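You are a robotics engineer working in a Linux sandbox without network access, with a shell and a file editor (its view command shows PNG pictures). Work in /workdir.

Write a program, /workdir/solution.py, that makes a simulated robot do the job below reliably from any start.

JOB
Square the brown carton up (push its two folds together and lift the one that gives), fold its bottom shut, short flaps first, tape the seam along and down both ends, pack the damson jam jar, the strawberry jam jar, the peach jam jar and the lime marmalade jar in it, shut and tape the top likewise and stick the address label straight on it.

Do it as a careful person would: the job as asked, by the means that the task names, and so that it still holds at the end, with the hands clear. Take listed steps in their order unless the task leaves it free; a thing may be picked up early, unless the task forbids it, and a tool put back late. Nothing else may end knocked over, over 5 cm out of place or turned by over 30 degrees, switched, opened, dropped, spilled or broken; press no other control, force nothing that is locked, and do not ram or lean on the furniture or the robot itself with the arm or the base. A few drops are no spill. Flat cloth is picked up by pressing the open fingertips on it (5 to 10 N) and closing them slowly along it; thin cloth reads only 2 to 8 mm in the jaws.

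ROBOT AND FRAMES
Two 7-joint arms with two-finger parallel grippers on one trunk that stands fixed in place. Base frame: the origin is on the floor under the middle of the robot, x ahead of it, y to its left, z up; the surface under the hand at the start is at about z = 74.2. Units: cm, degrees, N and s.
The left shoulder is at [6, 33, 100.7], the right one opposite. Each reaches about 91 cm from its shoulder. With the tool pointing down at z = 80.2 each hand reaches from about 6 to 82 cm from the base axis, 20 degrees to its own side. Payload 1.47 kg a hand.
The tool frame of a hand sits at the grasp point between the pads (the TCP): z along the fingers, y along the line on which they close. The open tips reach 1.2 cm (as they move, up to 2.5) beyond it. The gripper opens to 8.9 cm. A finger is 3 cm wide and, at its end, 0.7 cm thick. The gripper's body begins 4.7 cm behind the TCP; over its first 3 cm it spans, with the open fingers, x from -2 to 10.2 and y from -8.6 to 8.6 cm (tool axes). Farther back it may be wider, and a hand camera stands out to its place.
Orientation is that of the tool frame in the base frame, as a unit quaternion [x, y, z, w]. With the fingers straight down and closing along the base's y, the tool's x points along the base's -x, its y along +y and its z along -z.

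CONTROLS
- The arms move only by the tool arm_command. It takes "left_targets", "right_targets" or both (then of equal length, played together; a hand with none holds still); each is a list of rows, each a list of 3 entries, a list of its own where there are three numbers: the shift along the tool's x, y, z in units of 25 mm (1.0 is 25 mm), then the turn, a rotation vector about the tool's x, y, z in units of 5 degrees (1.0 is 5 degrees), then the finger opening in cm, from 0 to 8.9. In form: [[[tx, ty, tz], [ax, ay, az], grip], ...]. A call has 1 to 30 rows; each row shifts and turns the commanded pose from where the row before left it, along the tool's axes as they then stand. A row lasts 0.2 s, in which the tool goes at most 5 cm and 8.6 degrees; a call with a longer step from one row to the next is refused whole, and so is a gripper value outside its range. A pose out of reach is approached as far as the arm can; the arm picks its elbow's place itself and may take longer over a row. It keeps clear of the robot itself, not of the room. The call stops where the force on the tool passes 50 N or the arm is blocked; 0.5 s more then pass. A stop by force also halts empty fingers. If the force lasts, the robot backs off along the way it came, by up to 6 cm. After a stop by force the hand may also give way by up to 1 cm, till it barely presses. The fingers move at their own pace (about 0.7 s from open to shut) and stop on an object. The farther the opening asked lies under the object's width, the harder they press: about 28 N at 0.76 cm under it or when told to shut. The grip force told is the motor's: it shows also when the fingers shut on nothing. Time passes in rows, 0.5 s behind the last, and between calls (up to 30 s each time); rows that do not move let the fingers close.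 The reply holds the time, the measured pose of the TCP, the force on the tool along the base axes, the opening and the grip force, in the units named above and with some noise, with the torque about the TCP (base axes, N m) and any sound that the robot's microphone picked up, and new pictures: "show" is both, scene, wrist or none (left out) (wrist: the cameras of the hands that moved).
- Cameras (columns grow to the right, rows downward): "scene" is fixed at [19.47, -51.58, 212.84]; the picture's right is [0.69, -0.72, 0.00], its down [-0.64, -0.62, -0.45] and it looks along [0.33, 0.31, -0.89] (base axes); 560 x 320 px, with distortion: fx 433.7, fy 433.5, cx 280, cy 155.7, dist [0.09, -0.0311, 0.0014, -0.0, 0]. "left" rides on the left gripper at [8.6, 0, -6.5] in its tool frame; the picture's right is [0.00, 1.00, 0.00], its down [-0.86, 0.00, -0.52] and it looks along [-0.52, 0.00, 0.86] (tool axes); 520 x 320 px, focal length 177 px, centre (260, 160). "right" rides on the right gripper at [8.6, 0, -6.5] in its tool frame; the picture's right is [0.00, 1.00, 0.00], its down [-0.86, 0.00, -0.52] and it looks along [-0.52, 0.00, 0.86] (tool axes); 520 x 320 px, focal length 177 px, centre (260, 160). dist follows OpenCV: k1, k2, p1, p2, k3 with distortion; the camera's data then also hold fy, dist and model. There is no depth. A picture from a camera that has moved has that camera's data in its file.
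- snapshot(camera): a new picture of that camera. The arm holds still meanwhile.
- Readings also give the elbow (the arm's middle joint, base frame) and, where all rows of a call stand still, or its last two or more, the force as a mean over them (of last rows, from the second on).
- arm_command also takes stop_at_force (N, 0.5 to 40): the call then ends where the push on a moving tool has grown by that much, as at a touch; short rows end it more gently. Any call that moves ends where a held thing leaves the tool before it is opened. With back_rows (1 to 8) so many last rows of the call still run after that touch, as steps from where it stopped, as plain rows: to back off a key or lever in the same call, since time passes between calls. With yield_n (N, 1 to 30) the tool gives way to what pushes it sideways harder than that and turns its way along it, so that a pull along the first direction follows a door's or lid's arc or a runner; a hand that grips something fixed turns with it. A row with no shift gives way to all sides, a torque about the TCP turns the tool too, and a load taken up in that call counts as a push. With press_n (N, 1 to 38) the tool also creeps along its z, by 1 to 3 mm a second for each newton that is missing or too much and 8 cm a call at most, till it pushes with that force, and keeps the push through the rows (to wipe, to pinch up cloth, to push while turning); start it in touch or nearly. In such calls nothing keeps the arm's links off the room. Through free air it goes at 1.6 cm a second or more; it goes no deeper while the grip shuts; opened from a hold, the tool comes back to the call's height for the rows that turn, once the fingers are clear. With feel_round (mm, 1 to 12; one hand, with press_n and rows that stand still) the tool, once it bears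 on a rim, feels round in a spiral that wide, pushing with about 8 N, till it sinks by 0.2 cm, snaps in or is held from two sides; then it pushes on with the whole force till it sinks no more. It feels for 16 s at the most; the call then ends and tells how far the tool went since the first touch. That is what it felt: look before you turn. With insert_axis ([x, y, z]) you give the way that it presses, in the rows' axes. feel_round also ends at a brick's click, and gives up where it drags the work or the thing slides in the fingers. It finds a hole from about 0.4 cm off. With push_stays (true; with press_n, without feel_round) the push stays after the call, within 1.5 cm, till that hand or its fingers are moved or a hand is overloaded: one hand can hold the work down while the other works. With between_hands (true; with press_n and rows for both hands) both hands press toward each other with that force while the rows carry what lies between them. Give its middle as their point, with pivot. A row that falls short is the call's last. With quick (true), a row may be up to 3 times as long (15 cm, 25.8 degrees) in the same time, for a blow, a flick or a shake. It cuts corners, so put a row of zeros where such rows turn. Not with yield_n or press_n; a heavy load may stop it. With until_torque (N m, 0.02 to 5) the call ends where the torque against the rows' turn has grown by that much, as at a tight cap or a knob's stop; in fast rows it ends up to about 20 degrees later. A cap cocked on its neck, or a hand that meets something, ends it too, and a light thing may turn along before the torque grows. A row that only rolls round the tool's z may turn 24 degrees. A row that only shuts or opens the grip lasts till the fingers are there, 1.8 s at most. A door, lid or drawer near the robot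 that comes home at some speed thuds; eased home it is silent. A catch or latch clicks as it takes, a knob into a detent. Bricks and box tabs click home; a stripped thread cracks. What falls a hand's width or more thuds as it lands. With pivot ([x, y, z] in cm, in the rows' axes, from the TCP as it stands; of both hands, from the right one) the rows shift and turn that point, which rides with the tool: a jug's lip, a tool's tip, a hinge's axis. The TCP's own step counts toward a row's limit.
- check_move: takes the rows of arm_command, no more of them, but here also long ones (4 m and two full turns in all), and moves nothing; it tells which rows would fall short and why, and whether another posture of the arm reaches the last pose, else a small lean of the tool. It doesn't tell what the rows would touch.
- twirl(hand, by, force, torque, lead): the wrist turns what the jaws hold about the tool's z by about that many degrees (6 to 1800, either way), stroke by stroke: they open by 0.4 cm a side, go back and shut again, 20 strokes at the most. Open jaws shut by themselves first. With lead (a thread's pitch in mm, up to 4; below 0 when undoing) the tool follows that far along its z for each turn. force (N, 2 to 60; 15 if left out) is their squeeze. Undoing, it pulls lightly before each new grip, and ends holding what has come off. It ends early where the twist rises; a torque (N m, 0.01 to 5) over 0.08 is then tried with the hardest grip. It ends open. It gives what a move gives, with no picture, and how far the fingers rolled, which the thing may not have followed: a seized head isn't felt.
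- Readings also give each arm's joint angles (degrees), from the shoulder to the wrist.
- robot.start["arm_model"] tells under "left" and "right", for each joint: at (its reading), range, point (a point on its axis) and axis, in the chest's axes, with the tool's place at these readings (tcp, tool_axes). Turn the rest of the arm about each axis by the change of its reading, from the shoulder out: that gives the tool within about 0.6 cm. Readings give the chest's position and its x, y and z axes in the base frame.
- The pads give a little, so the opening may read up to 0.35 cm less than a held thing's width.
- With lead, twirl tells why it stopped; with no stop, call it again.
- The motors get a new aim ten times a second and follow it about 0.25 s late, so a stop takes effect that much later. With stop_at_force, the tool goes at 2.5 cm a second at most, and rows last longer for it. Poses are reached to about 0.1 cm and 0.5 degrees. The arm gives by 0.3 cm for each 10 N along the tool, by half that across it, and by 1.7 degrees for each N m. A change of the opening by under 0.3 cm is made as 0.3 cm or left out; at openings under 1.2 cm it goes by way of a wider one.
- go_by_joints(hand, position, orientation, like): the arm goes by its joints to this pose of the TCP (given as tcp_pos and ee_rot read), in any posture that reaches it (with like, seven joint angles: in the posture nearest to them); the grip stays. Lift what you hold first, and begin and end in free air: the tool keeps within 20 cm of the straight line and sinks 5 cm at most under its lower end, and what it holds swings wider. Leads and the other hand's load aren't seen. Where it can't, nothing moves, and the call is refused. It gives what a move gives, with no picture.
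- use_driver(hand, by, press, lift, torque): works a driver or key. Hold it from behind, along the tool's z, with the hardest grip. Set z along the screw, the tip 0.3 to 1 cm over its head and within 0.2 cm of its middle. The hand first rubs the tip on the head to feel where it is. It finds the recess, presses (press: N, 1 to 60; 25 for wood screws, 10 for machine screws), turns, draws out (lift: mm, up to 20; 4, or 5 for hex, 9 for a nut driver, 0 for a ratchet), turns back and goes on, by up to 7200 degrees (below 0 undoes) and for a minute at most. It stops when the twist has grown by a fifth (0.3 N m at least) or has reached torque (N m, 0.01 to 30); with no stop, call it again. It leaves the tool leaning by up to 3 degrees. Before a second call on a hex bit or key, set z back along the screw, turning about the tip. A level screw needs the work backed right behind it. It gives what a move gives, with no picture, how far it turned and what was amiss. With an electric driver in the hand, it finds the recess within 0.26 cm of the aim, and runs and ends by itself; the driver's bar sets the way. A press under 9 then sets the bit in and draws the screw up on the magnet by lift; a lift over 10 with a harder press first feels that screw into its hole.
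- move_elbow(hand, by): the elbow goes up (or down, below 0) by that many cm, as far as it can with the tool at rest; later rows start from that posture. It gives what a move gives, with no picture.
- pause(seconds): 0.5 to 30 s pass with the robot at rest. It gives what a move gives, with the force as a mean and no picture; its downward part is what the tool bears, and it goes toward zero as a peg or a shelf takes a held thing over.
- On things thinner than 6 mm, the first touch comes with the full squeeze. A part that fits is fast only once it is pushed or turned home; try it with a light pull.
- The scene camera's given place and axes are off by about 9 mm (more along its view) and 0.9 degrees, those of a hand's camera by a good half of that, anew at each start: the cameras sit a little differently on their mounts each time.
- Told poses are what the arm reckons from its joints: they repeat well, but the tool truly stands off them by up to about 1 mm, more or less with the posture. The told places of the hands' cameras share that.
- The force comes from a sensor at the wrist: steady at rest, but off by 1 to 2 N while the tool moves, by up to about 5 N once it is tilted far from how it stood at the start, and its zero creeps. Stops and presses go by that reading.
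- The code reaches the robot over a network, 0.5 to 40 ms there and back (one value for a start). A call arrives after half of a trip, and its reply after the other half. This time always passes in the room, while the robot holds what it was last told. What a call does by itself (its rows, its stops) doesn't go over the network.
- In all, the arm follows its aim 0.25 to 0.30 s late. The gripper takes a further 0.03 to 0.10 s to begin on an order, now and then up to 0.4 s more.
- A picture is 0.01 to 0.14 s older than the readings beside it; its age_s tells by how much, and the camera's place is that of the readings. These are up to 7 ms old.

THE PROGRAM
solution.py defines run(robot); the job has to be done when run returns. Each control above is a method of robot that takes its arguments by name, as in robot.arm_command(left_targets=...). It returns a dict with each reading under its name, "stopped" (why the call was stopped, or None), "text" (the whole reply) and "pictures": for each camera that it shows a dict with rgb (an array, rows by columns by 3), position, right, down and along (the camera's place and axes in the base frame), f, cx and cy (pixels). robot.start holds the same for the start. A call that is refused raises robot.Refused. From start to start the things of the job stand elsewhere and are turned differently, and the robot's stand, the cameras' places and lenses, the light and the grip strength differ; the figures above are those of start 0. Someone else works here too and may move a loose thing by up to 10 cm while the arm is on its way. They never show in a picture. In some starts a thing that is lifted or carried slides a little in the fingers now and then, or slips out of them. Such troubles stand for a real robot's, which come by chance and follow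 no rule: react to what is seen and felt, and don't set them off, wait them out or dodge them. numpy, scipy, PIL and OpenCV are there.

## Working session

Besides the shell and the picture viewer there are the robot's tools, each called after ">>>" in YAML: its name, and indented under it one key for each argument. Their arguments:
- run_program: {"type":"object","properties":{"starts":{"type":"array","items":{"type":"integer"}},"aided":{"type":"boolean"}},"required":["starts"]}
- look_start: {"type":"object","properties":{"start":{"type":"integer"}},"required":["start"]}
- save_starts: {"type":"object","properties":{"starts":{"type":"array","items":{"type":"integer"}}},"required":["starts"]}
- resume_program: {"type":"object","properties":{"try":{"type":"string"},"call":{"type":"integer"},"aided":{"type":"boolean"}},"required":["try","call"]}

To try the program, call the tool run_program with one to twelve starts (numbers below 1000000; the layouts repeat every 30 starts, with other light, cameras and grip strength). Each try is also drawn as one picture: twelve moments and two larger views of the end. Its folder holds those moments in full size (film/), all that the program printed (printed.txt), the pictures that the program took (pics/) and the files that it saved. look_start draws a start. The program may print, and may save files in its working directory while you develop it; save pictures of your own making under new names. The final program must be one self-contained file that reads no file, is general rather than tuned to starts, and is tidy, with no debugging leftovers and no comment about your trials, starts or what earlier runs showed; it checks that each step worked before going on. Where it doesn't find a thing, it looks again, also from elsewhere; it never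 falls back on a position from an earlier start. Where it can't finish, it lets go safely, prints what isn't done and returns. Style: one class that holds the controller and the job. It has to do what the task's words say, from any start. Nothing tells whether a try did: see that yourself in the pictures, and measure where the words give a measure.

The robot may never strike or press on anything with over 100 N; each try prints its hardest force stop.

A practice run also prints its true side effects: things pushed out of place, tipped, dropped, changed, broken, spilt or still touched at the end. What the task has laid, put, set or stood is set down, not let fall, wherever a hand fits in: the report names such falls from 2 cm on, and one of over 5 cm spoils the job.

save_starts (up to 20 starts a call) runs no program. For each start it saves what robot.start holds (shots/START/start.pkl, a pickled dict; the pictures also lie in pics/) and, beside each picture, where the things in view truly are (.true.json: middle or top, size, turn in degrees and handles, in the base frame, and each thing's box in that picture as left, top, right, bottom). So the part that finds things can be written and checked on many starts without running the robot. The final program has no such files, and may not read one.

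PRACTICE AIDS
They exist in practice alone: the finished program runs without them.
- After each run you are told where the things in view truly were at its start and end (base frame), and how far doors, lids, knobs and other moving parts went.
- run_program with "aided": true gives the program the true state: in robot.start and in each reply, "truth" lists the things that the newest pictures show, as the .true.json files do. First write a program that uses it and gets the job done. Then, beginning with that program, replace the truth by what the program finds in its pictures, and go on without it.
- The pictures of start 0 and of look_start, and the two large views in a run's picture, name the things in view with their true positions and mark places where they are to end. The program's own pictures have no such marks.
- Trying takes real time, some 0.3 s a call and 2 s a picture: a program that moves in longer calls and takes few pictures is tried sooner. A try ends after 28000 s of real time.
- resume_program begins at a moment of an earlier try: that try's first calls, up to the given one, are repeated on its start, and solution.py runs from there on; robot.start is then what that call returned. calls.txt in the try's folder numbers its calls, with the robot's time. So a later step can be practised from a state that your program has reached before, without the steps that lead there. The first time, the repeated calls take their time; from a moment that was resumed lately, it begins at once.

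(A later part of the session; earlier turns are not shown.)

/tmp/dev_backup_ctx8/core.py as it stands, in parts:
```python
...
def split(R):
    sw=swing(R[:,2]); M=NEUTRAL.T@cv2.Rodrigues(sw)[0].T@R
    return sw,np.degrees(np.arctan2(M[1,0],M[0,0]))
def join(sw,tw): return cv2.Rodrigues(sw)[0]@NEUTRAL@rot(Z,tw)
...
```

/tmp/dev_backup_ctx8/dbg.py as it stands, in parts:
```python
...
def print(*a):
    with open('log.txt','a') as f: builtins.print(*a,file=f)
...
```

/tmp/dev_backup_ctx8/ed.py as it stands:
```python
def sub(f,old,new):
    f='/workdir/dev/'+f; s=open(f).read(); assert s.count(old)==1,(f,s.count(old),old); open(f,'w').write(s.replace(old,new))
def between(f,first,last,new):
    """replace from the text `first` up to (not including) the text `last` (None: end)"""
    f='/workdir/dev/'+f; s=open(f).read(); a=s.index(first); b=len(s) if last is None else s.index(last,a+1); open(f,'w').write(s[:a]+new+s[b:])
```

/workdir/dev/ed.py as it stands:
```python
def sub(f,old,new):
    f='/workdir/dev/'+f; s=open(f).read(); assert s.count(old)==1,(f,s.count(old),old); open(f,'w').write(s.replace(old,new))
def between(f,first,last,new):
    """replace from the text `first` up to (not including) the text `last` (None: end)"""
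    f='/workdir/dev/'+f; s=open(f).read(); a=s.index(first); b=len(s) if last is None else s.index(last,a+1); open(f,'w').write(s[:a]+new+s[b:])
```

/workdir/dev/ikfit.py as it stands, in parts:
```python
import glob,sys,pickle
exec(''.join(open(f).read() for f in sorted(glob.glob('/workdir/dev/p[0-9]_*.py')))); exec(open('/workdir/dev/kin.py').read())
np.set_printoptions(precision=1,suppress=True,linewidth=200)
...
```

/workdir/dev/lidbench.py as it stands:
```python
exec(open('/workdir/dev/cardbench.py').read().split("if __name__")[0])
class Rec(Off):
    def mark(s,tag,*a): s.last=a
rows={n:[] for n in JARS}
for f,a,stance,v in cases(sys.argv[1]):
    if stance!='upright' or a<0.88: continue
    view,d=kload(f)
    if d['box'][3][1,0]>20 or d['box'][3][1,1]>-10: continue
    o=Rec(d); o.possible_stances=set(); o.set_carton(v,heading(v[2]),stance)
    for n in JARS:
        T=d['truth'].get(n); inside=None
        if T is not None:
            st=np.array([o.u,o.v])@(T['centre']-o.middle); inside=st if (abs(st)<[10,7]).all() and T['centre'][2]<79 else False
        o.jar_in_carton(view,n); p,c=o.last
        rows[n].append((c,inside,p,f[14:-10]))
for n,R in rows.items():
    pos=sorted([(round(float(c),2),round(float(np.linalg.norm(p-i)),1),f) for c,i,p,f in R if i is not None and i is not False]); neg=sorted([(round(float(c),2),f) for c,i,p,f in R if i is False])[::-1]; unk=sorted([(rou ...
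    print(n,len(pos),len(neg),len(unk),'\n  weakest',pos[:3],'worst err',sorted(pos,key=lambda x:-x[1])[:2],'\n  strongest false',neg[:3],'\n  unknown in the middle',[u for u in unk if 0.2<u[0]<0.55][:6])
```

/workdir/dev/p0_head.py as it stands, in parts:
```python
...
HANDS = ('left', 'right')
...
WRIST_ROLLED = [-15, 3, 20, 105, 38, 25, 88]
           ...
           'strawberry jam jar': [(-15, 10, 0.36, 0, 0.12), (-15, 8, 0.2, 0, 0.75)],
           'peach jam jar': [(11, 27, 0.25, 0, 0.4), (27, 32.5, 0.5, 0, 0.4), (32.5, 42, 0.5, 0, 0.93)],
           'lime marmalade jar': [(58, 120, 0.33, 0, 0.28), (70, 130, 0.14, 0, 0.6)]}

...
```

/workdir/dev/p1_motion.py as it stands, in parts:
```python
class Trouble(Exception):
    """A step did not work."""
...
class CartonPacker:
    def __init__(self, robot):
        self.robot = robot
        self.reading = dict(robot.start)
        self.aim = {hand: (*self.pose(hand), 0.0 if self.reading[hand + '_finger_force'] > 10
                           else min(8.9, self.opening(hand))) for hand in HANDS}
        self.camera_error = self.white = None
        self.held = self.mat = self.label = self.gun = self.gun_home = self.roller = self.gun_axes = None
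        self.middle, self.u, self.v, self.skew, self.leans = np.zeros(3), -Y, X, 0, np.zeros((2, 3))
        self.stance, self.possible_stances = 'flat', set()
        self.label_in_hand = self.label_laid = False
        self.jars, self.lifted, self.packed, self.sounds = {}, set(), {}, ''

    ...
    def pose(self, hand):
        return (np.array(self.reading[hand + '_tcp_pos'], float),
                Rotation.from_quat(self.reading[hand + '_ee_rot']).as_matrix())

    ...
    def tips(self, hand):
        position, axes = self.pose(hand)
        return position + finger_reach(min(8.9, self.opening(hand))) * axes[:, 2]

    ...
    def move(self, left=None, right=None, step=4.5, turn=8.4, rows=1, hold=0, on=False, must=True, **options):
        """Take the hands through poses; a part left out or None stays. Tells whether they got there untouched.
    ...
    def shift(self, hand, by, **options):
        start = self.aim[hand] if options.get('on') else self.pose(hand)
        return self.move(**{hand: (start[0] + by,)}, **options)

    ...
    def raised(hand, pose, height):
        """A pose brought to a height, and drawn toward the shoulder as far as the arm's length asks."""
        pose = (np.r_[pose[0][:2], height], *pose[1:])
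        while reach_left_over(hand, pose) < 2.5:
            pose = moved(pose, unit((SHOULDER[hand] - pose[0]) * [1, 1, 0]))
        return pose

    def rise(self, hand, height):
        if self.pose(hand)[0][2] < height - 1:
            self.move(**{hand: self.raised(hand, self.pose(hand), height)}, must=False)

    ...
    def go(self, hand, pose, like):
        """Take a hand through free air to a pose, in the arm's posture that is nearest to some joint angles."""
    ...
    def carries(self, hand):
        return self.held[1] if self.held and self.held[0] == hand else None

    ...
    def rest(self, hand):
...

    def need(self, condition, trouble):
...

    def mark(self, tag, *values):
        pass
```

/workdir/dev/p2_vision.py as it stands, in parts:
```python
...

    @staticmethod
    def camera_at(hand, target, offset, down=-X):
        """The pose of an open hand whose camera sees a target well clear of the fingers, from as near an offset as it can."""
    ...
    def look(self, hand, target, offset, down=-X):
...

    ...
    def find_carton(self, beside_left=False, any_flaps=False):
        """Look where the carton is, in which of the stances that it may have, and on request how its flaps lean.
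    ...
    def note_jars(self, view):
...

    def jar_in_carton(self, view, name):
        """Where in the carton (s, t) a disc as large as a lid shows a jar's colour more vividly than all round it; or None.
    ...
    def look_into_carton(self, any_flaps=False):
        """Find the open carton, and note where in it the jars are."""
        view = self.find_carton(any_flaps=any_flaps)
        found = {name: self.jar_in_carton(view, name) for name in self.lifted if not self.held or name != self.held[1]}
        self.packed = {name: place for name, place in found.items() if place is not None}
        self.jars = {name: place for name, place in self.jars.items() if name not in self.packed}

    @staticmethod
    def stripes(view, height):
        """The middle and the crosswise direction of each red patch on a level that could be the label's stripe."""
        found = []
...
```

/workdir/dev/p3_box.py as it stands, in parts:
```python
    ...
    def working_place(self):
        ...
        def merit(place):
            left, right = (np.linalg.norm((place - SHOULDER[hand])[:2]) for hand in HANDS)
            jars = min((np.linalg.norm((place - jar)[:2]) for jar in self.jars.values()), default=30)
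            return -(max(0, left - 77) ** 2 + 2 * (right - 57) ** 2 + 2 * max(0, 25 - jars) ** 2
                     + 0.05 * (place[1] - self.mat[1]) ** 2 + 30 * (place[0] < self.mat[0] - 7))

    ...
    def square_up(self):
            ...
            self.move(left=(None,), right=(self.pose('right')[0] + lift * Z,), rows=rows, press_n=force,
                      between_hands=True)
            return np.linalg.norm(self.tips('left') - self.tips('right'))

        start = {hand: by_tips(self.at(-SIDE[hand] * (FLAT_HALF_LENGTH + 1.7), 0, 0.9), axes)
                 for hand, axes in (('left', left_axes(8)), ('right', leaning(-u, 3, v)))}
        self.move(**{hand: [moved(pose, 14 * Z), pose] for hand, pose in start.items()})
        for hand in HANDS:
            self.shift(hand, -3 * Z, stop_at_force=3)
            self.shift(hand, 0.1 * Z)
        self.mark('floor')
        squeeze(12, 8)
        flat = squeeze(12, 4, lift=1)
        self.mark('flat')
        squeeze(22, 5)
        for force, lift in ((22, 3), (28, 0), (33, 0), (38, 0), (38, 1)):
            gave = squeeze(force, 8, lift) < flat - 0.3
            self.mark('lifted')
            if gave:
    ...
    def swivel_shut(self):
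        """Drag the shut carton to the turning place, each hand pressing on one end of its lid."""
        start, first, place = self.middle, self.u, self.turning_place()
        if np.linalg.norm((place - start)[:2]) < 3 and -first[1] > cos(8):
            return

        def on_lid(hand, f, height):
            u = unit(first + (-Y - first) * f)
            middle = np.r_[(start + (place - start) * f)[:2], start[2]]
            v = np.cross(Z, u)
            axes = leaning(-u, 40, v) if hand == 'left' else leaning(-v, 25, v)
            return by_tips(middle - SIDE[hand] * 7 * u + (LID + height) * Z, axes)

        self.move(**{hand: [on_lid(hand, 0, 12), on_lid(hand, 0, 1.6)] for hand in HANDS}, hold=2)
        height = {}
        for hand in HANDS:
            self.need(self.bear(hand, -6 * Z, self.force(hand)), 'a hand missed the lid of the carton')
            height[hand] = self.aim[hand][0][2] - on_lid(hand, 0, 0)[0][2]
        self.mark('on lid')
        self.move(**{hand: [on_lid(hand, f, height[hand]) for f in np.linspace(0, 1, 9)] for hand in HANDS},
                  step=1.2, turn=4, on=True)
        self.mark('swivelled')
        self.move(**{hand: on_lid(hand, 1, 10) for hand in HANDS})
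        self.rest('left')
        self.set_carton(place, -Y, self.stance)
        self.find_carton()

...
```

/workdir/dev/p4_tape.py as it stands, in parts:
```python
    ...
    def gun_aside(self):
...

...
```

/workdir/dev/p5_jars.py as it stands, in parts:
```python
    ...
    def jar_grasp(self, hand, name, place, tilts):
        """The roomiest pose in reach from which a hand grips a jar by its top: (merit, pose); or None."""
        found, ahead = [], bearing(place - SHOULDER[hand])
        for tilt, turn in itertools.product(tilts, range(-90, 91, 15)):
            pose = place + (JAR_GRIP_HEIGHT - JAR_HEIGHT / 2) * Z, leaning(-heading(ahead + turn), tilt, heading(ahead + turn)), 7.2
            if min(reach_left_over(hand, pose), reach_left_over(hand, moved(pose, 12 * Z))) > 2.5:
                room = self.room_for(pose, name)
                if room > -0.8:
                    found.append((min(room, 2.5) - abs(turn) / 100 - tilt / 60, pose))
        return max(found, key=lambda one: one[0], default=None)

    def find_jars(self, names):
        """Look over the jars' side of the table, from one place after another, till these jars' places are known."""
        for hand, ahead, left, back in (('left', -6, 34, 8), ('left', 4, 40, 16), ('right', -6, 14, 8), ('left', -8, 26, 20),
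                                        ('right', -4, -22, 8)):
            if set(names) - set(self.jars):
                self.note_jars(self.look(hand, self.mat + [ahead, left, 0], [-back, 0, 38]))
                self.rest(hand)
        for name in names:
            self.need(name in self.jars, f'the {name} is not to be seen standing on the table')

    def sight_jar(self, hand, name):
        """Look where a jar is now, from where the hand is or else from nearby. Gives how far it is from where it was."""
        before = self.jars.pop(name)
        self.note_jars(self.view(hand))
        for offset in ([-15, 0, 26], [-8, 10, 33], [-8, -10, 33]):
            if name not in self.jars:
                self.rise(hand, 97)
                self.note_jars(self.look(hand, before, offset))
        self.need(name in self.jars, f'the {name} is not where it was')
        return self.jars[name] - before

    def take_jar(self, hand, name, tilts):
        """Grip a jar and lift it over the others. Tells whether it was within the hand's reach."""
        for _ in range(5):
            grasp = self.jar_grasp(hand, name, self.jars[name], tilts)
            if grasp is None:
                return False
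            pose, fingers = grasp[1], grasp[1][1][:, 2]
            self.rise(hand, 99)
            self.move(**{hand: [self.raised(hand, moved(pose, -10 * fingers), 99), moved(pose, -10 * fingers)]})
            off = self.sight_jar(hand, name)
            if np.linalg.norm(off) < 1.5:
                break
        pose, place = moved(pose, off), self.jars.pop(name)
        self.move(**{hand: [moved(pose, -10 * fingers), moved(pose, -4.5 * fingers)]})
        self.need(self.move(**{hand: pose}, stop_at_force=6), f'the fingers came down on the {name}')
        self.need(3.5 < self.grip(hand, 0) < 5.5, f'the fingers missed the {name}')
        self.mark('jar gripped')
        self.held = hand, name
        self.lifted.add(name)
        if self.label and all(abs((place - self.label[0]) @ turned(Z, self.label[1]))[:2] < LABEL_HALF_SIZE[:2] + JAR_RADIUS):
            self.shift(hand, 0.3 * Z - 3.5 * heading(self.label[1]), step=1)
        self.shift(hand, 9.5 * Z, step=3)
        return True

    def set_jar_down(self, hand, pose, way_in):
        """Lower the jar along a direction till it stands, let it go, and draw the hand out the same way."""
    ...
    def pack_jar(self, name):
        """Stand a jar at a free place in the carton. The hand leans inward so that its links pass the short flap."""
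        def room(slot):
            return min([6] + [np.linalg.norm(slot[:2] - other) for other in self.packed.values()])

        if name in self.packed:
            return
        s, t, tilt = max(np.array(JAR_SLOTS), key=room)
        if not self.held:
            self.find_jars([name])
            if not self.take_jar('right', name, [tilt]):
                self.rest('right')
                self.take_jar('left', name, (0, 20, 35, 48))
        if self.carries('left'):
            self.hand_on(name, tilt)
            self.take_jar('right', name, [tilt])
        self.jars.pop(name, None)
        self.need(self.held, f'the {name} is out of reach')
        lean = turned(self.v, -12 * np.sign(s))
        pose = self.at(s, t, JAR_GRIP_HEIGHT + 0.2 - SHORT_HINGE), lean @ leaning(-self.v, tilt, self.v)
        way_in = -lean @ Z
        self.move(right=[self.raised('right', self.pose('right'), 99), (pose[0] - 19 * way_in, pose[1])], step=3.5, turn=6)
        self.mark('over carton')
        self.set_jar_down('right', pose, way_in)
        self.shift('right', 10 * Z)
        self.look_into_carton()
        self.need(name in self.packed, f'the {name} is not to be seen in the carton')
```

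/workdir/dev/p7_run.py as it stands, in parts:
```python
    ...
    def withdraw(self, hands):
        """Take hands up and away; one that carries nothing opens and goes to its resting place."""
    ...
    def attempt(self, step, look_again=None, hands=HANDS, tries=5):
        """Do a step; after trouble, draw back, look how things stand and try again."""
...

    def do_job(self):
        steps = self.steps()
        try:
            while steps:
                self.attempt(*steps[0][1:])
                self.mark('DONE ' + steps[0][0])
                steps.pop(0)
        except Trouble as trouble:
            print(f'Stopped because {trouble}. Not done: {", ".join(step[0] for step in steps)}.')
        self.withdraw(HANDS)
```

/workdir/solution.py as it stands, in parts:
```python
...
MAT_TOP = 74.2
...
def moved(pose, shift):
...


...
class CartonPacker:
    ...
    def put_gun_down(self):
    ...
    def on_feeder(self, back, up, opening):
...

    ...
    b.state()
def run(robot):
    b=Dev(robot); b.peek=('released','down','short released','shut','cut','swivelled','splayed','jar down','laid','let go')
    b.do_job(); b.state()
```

```bash
cd /workdir && python3 - <<'E'
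exec(open('dev/ed.py').read())
sub('p0_head.py',"'lime marmalade jar': [(58, 120, 0.33, 0, 0.28), (70, 130, 0.14, 0, 0.6)]}","'lime marmalade jar': [(58, 120, 0.33, 0, 0.28), (70, 130, 0.14, 0, 0.6), (75, 118, 0.45, 0, 0.12)]}")
sub('p0_head.py',"(27, 32.5, 0.5, 0, 0.4)","(27, 32.5, 0.5, 0, 0.38)")
sub('p4_tape.py','''        self.rest('left')
        self.go('right', self.gun_aside(), WRIST_ROLLED)''','''        self.shift('right', 4 * Z + 3 * X - 22 * Y, must=False)
        self.rest('left')
        self.go('right', self.gun_aside(), WRIST_ROLLED)''')
sub('p5_jars.py','''                if room > -0.8:
                    found.append((min(room, 2.5) - abs(turn) / 100 - tilt / 60, pose))''','''                failed = sum(np.trace(pose[1].T @ axes) > 2.8 for axes in self.failed_grasps)
                if room > -0.8:
                    found.append((min(room, 2.5) + 2 * min(room, 0.8) - abs(turn) / 100 - tilt / 60 - 1.5 * failed, pose))''')
sub('p5_jars.py','''        self.need(self.move(**{hand: pose}, stop_at_force=6), f'the fingers came down on the {name}')
''','''        self.failed_grasps.append(pose[1])
        self.need(self.move(**{hand: pose}, stop_at_force=6), f'the fingers came down on the {name}')
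        self.failed_grasps = []
''')
sub('p1_motion.py',"self.jars, self.lifted, self.packed, self.sounds = {}, set(), {}, ''","self.jars, self.lifted, self.packed, self.failed_grasps, self.sounds = {}, set(), {}, [], ''")
sub('p3_box.py','''            return -(max(0, left - 77) ** 2 + 2 * (right - 57) ** 2 + 2 * max(0, 25 - jars) ** 2
''','''            return -(max(0, left - 77) ** 2 + 0.3 * max(0, 74 - left) ** 2 + 2 * (right - 57) ** 2 + 2 * max(0, 25 - jars) ** 2
''')
E
timeout 550 python3 dev/jarbench.py '071*' | tail -12; timeout 500 python3 dev/lidbench.py '071*' | grep -A2 "jar"
```

```text
miss  071_start55/k481_right.pkl lime  [ 53.8 -12.4  78. ] 0.00
miss  071_start55/k507_right.pkl lime  [ 53.8 -12.4  78. ] 0.00
miss  071_start55/k533_right.pkl lime  [ 53.8 -12.4  78. ] 0.00
miss  071_start56/k354_right.pkl lime  [55.   6.7 77.1] 0.00
miss  071_start57/k319_left.pkl lime  [58.2 16.  77.1] 0.00
miss  071_start57/k333_right.pkl peach [66.3 16.6 77.1] 0.00
miss  071_start57/k347_right.pkl peach [66.3 16.6 77.1] 0.00
miss  071_start57/k347_right.pkl lime  [58.2 16.  77.1] 0.00
miss  071_start57/k465_right.pkl lime  [ 53.8 -13.   78. ] 0.00
miss  071_start57/k491_right.pkl lime  [ 53.8 -13.   78. ] 0.00
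miss  071_start57/k517_right.pkl lime  [ 53.8 -13.   78. ] 0.00
miss  071_start57/k543_right.pkl lime  [ 53.8 -13.   78. ] 0.00
damson jam jar 44 1 0 
  weakest [(0.67, 0.0, '071_start57/k386'), (0.68, 0.1, '071_start57/k481'), (0.68, 0.1, '071_start57/k507')] worst err [(0.68, 0.2, '071_start55/k363'), (0.68, 0.2, '071_start55/k497')] 
  strongest false [(0.0, '071_start57/k312')] 
--
strawberry jam jar 35 10 0 
  weakest [(0.8, 0.0, '071_start57/k386'), (0.82, 0.0, '071_start57/k481'), (0.82, 0.0, '071_start57/k507')] worst err [(0.84, 0.2, '071_start55/k410'), (0.85, 0.2, '071_start52/k330')] 
  strongest false [(0.1, '071_start46/k320'), (0.06, '071_start56/k308'), (0.05, '071_start57/k345')] 
--
peach jam jar 25 20 0 
  weakest [(0.8, 0.1, '071_start54/k396'), (0.81, 0.1, '071_start54/k367'), (0.82, 0.2, '071_start39/k351')] worst err [(0.82, 0.2, '071_start39/k351'), (0.83, 0.2, '071_start39/k337')] 
  strongest false [(0.45, '071_start46/k334'), (0.37, '071_start56/k337'), (0.33, '071_start41/k330')] 
--
lime marmalade jar 17 28 0 
  weakest [(0.66, 0.1, '071_start41/k380'), (0.66, 0.1, '071_start57/k507'), (0.66, 0.2, '071_start55/k497')] worst err [(0.66, 0.2, '071_start55/k497'), (0.67, 0.2, '071_start55/k445')] 
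  strongest false [(0.0, '071_start57/k420'), (0.0, '071_start57/k402'), (0.0, '071_start57/k386')] 
```

```bash
cd /workdir && python3 - <<'E'
exec(open('dev/ed.py').read())
between('p2_vision.py',"        view = self.find_carton(any_flaps=any_flaps)\n        found = {name","    @staticmethod\n    def stripes",'''        view = self.find_carton(any_flaps=any_flaps)
        for name in self.lifted - set(map(self.carries, HANDS)):
            place = self.jar_in_carton(view, name)
            if place is not None:
                self.packed[name] = place
                self.jars.pop(name, None)

''')
between('p5_jars.py',"    def find_jars(self, names):","    def sight_jar",'''    def search_table(self, names):
        """Look over the table from one place after another, till these jars' places are known. Gives those not found."""
        for hand, ahead, left, back in (('left', -6, 34, 8), ('left', 4, 40, 16), ('right', -6, 14, 8), ('left', -8, 26, 20),
                                        ('right', -4, -22, 8)):
            if set(names) - set(self.jars):
                self.note_jars(self.look(hand, self.mat + [ahead, left, 0], [-back, 0, 38]))
                self.rest(hand)
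        return [name for name in names if name not in self.jars]

    def find_jars(self, names):
        for name in self.search_table(names):
            raise Trouble(f'the {name} is not to be seen standing on the table')

''')
sub('p5_jars.py','''        self.need(name in self.packed, f'the {name} is not to be seen in the carton')''','''        if name not in self.packed:
            self.need(self.search_table([name]), f'the {name} still stands on the table')
            self.packed[name] = np.array([s, t])''')
E
grep -l "slipped\|left the tool" runs/0[5-7]*/log.txt; grep "slipped\|left the tool" runs/0[5-7]*/log.txt | cut -c1-200; grep -h "gun in hand" runs/0[67]*/log.txt | awk '{print $5}' | tr -d '[' | sort -n | awk '{printf "%s ",$1}' | fold -w 200 | tail -3
```

```text
runs/053_start0/log.txt
runs/054_start0/log.txt
runs/059_start0/log.txt
runs/063_start66/log.txt
runs/065_start80/log.txt
runs/066_start88/log.txt
runs/067_start40/log.txt
runs/067_start46/log.txt
runs/053_start0/log.txt:  !! 100 stopped (right hand): the held thing left the tool; the commanded pose is now the measured one [] [[43, 33, 15, 89, 107, -17, -106], [-46, 11, 32, 95, 1, 71, 8]]
runs/054_start0/log.txt:  !! 323 stopped in row 4 (right hand): the held thing left the tool; the commanded pose is now the measured one [] [[-7, -29, 1, 119, 0, 90, -6], [29, 48, 18, 60, -14, 73, 6]]
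runs/054_start0/log.txt:GAVE UP Slipped('the lime marmalade jar slipped out of the fingers')
runs/059_start0/log.txt:  !! 301 stopped in row 4 (right hand): the held thing left the tool; the commanded pose is now the measured one [] [[-6, -29, 0, 119, 0, 90, -5], [25, 43, 18, 70, -13, 68, 6]]
runs/059_start0/log.txt:301 TROUBLE the peach jam jar slipped out of the fingers L[-50.6,29.5,30.7] F[-0.2,0.2,0.1] w6.1 [-6,-29,0,119,0,90,-5] R[-16.7,19.1,6.5] F[0.1,-0.1,0.2] w0.8 [25,43,18,70,-13,
runs/063_start66/log.txt:  !! 23 stopped in row 2 (right hand): the held thing left the tool; the commanded pose is now the measured one [] [[-8, -29, 1, 119, 0, 90, -6], [-114, -34, 126, 110, 35, 52,
runs/065_start80/log.txt:  !! 280 stopped in row 4 (right hand): the held thing left the tool; the commanded pose is now the measured one [] [[-8, -29, 1, 118, 1, 90, -6], [4, 22, 28, 111, -39, 35, 61
runs/065_start80/log.txt:280 TROUBLE the strawberry jam jar slipped out of the fingers L[-63.5,24.1,30.5] F[-0.2,-0.2,-1.6] w3.0 [-8,-29,1,118,1,90,-6] R[-18.7,12.5,6.7] F[-0.5,-0.4,0.7] w0.0 [4,22,28
runs/066_start88/log.txt:  !! 197 stopped in row 3 (right hand): the held thing left the tool; the commanded pose is now the measured one [] [[-7, -29, 1, 119, 0, 90, -6], [-48, 34, 17, 89, 11, 35, -4
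runs/066_start88/log.txt:197 TROUBLE the tape gun slipped out of the fingers L[-66.3,24.9,23.7] F[0.2,0.2,-0.1] w0.0 [-7,-29,1,119,0,90,-6] R[30.8,-24.7,2.9] F[-0.0,-1.3,-0.1] w0.0 [-48,34,17,89,11,35
runs/067_start40/log.txt:  !! 318 stopped in row 4 (right hand): the held thing left the tool; the commanded pose is now the measured one [] [[-8, -29, 1, 118, 1, 90, -6], [28, 33, 19, 95, -18, 31, 11
runs/067_start40/log.txt:318 TROUBLE the strawberry jam jar slipped out of the fingers L[-43.6,28.4,30.6] F[0.2,0.2,0.6] w6.1 [-8,-29,1,118,1,90,-6] R[-18.6,21.1,6.8] F[0.0,0.1,-0.3] w0.4 [28,33,19,95
runs/067_start40/log.txt:  !! 382 stopped in row 4 (right hand): the held thing left the tool; the commanded pose is now the measured one [] [[-8, -29, 2, 119, 1, 89, -6], [30, 50, 20, 58, -16, 73, -2
runs/067_start40/log.txt:382 TROUBLE the peach jam jar slipped out of the fingers L[-43.8,28.3,30.7] F[-0.1,0.4,0.3] w6.2 [-8,-29,2,119,1,89,-6] R[-14.7,19.2,6.4] F[-0.2,-0.8,-0.5] w0.0 [30,50,20,58,-
runs/067_start46/log.txt:  !! 901 stopped in row 9 (left hand): the held thing left the tool; the commanded pose is now the measured one [] [[-10, 47, 51, 112, -25, -7, 24], [0, -10, 11, 131, 17, 22, 
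45.62 45.68 45.69 45.71 45.75 45.77 45.79 45.87 45.99 46.01 46.01 46.27 46.5 46.65 46.76 46.78 46.81 46.85 46.89 46.95 47.04 47.06 47.09 47.11 47.27 47.34 47.49 47.58 47.6 47.61 47.63 47.65 47.7 47.74
 47.76 48.02 48.05 48.1 48.13 48.15 48.17 48.21 48.35 48.41 48.61 48.61 48.63 48.72 48.78 48.82 48.9 49.02 49.03 49.04 49.1 49.1 49.14 49.16 49.28 49.4 49.57 49.69 49.72 49.72 49.73 49.77 49.94 50.07 
50.33 50.58 51.58 54.08 55.21 56.59 57.22 57.45 58.03 58.66 59.93 63.07 64.13 66.74 67.35 74.2 
```

```bash
cd /workdir && for R in 065_start80 067_start40 059_start0 066_start88; do echo == $R; grep -A7 "slipped" runs/$R/log.txt | grep -v "carton fit\|true" | cut -c1-170; ls runs/$R | grep -v "^k"; done; python3 - <<'E'
import pickle
def load(run,name):
    f=open(f'/workdir/runs/{run}/{name}.pkl','rb'); C=[]
    while True:
        try: C.append(pickle.load(f))
        except EOFError: return C
for run,n in (('065_start80',280),('067_start40',318),('067_start40',382),('066_start88',197)):
    for c in load(run,'calls'):
        if n-1<=c['n']<=n+1: a=c['after']; print(run,c['n'],a['clock'],a['right_tcp_pos'],a['right_gripper_width'],a.get('heard'),a['stopped'])
E
```

```text
== 065_start80
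280 TROUBLE the strawberry jam jar slipped out of the fingers L[-63.5,24.1,30.5] F[-0.2,-0.2,-1.6] w3.0 [-8,-29,1,118,1,90,-6] R[-18.7,12.5,6.7] F[-0.5,-0.4,0.7] w0.0 [4,
288 packed [-4.23  2.46] 0
290 fit strawberry jam jar [58.58 -6.06] 0.74
290 fit peach jam jar [66.92 10.99] 0.86
290 fit lime marmalade jar [69.67 -1.95] 0.89
293 fit strawberry jam jar [58.76 -5.93] 0.78
calls.pkl
calls.txt
film
film.png
log.txt
pics
printed.txt
solution.py
states.pkl
== 067_start40
318 TROUBLE the strawberry jam jar slipped out of the fingers L[-43.6,28.4,30.6] F[0.2,0.2,0.6] w6.1 [-8,-29,1,118,1,90,-6] R[-18.6,21.1,6.8] F[0.0,0.1,-0.3] w0.4 [28,33,
326 packed [-4.62  2.83] 0
328 fit strawberry jam jar [52.94 15.22] 0.89
328 fit peach jam jar [63.76 14.17] 0.91
328 fit lime marmalade jar [71.55 29.11] 0.94
332 fit strawberry jam jar [53.   15.52] 0.95
--
382 TROUBLE the peach jam jar slipped out of the fingers L[-43.8,28.3,30.7] F[-0.1,0.4,0.3] w6.2 [-8,-29,2,119,1,89,-6] R[-14.7,19.2,6.4] F[-0.2,-0.8,-0.5] w0.0 [30,50,20
390 packed [-4.72  2.64] [4.28 2.5 ] 0
392 fit peach jam jar [57.52 11.6 ] 0.93
392 fit lime marmalade jar [71.59 29.12] 0.95
396 fit peach jam jar [57.46 11.9 ] 0.97
396 fit lime marmalade jar None 0
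calls.pkl
calls.txt
film
film.png
log.txt
pics
printed.txt
solution.py
states.pkl
== 059_start0
301 TROUBLE the peach jam jar slipped out of the fingers L[-50.6,29.5,30.7] F[-0.2,0.2,0.1] w6.1 [-6,-29,0,119,0,90,-5] R[-16.7,19.1,6.5] F[0.1,-0.1,0.2] w0.8 [25,43,18,7
309 packed [-4.37  3.39] [4.18 2.85] 0
311 fit peach jam jar [56.61  8.28] 0.86
311 fit lime marmalade jar [62.91 19.52] 0.93
314 fit peach jam jar [56.88  8.31] 0.75
314 fit peach jam jar [56.88  8.31] 0.75
calls.pkl
calls.txt
film
film.png
log.txt
pics
printed.txt
solution.py
states.pkl
== 066_start88
197 TROUBLE the tape gun slipped out of the fingers L[-66.3,24.9,23.7] F[0.2,0.2,-0.1] w0.0 [-7,-29,1,119,0,90,-6] R[30.8,-24.7,2.9] F[-0.0,-1.3,-0.1] w0.0 [-48,34,17,89,
  !! 203 stopped in row 4 (right hand): the force on the tool passed its limit at 57 N (the readings are from after the [] [[-7, -29, 1, 119, 0, 90, -6], [-62, 47, 36, 97
203 TROUBLE hard stop L[-66.4,24.9,23.7] F[0.4,0.3,-0.1] w0.0 [-7,-29,1,119,0,90,-6] R[32.6,-23.7,-5.0] F[-1.7,-2.5,5.0] w0.0 [-62,47,36,97,24,6,-71]
  !! 209 stopped in row 5 (right hand): the force on the tool passed its limit at 57 N (the readings are from after the [] [[-7, -29, 1, 119, 0, 90, -6], [-63, 49, 37, 97
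209 TROUBLE hard stop L[-66.4,24.9,23.7] F[0.3,0.2,0.0] w0.0 [-7,-29,1,119,0,90,-6] R[32.6,-23.6,-5.5] F[0.1,-3.5,4.7] w0.0 [-63,49,37,97,24,6,-72]
  !! 214 stopped in row 6 (right hand): the force on the tool passed its limit at 50 N (the readings are from after the [] [[-7, -29, 1, 119, 0, 90, -6], [-61, 46, 34, 97
214 TROUBLE hard stop L[-66.4,24.9,23.7] F[0.4,0.1,0.2] w0.0 [-7,-29,1,119,0,90,-6] R[31.6,-23.7,-5.4] F[-0.4,-0.4,3.2] w0.6 [-61,46,34,97,24,10,-68]
214 TROUBLE hard stop L[-66.4,24.9,23.7] F[0.4,0.1,0.2] w0.0 [-7,-29,1,119,0,90,-6] R[31.6,-23.7,-5.4] F[-0.4,-0.4,3.2] w0.6 [-61,46,34,97,24,10,-68]
calls.pkl
calls.txt
film
film.png
log.txt
pics
printed.txt
solution.py
states.pkl
065_start80 279 512.7 [59.08, -4.72, 78.63] 5.0 None None
065_start80 280 514.1 [59.05, -4.7, 88.16] 0.0 None stopped in row 4 (right hand): the held thing left the tool; the commanded pose is now the measured one
065_start80 281 514.9 [59.05, -4.71, 88.16] 0.0 None None
067_start40 317 597.4 [54.11, 15.33, 78.74] 4.93 None None
067_start40 318 598.8 [54.11, 15.3, 88.28] 0.44 None stopped in row 4 (right hand): the held thing left the tool; the commanded pose is now the measured one
067_start40 319 600.0 [54.11, 15.3, 88.28] 0.0 None None
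067_start40 381 701.9 [57.16, 12.24, 78.65] 4.95 None None
067_start40 382 703.3 [57.15, 12.21, 88.09] 0.0 None stopped in row 4 (right hand): the held thing left the tool; the commanded pose is now the measured one
067_start40 383 705.0 [57.15, 12.2, 88.11] 0.0 None None
066_start88 196 346.7 [64.67, -69.31, 99.11] 2.21 None None
066_start88 197 348.1 [65.93, -69.23, 90.89] 0.0 None stopped in row 3 (right hand): the held thing left the tool; the commanded pose is now the measured one
066_start88 198 350.0 [65.92, -69.2, 101.87] 0.0 None None
```

```bash
cd /workdir; grep -h " floor " runs/07*/log.txt | sed -E 's/ F\[[^]]*\] w[0-9.]+ \[[^]]*\]//g'
```

```text
38 floor L[-18.9,0.1,-0.0] R[18.9,0.1,-0.5]
44 floor L[-18.9,-0.0,-0.1] R[18.9,0.1,-0.7]
38 floor L[-18.9,-0.0,-0.1] R[18.8,-0.0,-0.6]
44 floor L[-19.0,0.2,-0.1] R[19.0,-0.1,-0.8]
38 floor L[-19.0,-0.0,-0.4] R[18.8,0.0,-0.6]
45 floor L[-18.9,-0.0,-0.5] R[19.3,-0.0,-0.8]
44 floor L[-18.9,0.1,-0.4] R[18.9,-0.1,-0.6]
38 floor L[-19.0,0.0,-0.4] R[18.9,0.1,-0.5]
```

View /workdir/runs/071_start56/film.png

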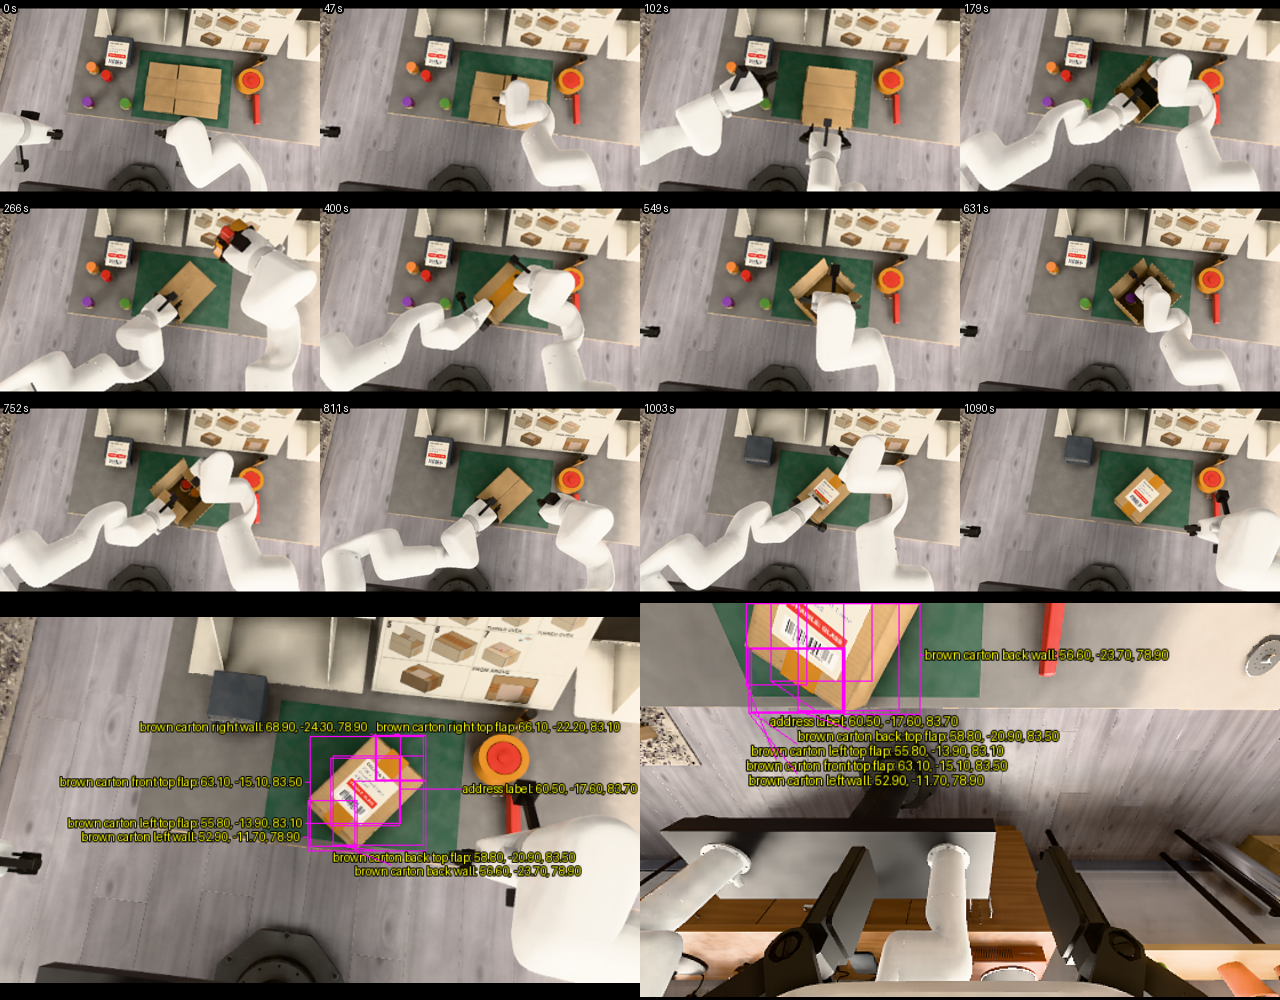

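```bash
cd /workdir && python3 - <<'E'
exec(open('dev/ed.py').read())
sub('p3_box.py','''            self.shift(hand, -3 * Z, stop_at_force=3)
''','''            self.shift(hand, -3 * Z, stop_at_force=3)
            self.need(self.tips(hand)[2] - 1.5 * abs(start[hand][1][2, 0]) < MAT_TOP + 0.6, 'a hand came down on the flat carton')
''')
sub('p5_jars.py','''        self.held = hand, name
        self.lifted.add(name)
''','''        self.held, self.taken_at = (hand, name), pose
        self.lifted.add(name)
''')
sub('p1_motion.py',"self.held = self.mat =","self.held = self.taken_at = self.mat =")
between('p7_run.py',"    def do_job(self):",None,'''    def put_down(self):
        """Put back whatever the hands still carry."""
        if self.carries('right') == 'tape gun':
            self.put_gun_down()
        elif self.held:
            hand = self.held[0]
            self.rise(hand, 99)
            self.move(**{hand: [self.raised(hand, self.taken_at[:2], 99), moved(self.taken_at[:2], 4.5 * Z)]})
            self.set_jar_down(hand, self.taken_at, -Z)
        if self.label_in_hand:
            self.rise('left', 99)
            self.move(left=[self.on_feeder(4, 14, 0), self.on_feeder(0, 0.7, 0), self.on_feeder(0, 0.7, 3), self.on_feeder(5, 1, 3)])
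            self.label_in_hand = False

    def do_job(self):
        steps = self.steps()
        try:
            while steps:
                self.attempt(*steps[0][1:])
                self.mark('DONE ' + steps[0][0])
                steps.pop(0)
        except Trouble as trouble:
            print(f'Stopped because {trouble}. Not done: {", ".join(step[0] for step in steps)}.')
        for step in (self.put_down, lambda: self.withdraw(['left']), lambda: self.withdraw(['right'])):
            try:
                self.attempt(step, tries=2)
            except Trouble as trouble:
                print(f'The hands may not be clear, because {trouble}.')
''')
E
cat > dev/final.py <<'E'
# the finished program: the parts without their marks
import glob,re
s=''.join(open(f).read() for f in sorted(glob.glob('/workdir/dev/p[0-9]_*.py')))
s=s.replace("\n    def mark(self, tag, *values):\n        pass\n","")
s=re.sub(r"(?m)^ *self\.mark\(.*\n","",s)
s=s.rstrip()+"\n\n\ndef run(robot):\n    CartonPacker(robot).do_job()\n"
s=re.sub(r"\n\n\n+(?=    )","\n\n",s); s=re.sub(r"\n{4,}","\n\n\n",s); s=re.sub(r"(?<=\S)\n(    # -----)",r"\n\n\1",s)
assert 'mark' not in s
open('/workdir/solution.py','w').write(s); compile(s,'solution.py','exec'); print(len(s.split('\n')),'lines')
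E
python3 dev/final.py; python3 -m pyflakes solution.py 2>&1 | head; awk 'length>130' solution.py | wc -l
```

```text
1603 lines
python3.13: No module named pyflakes
8
```

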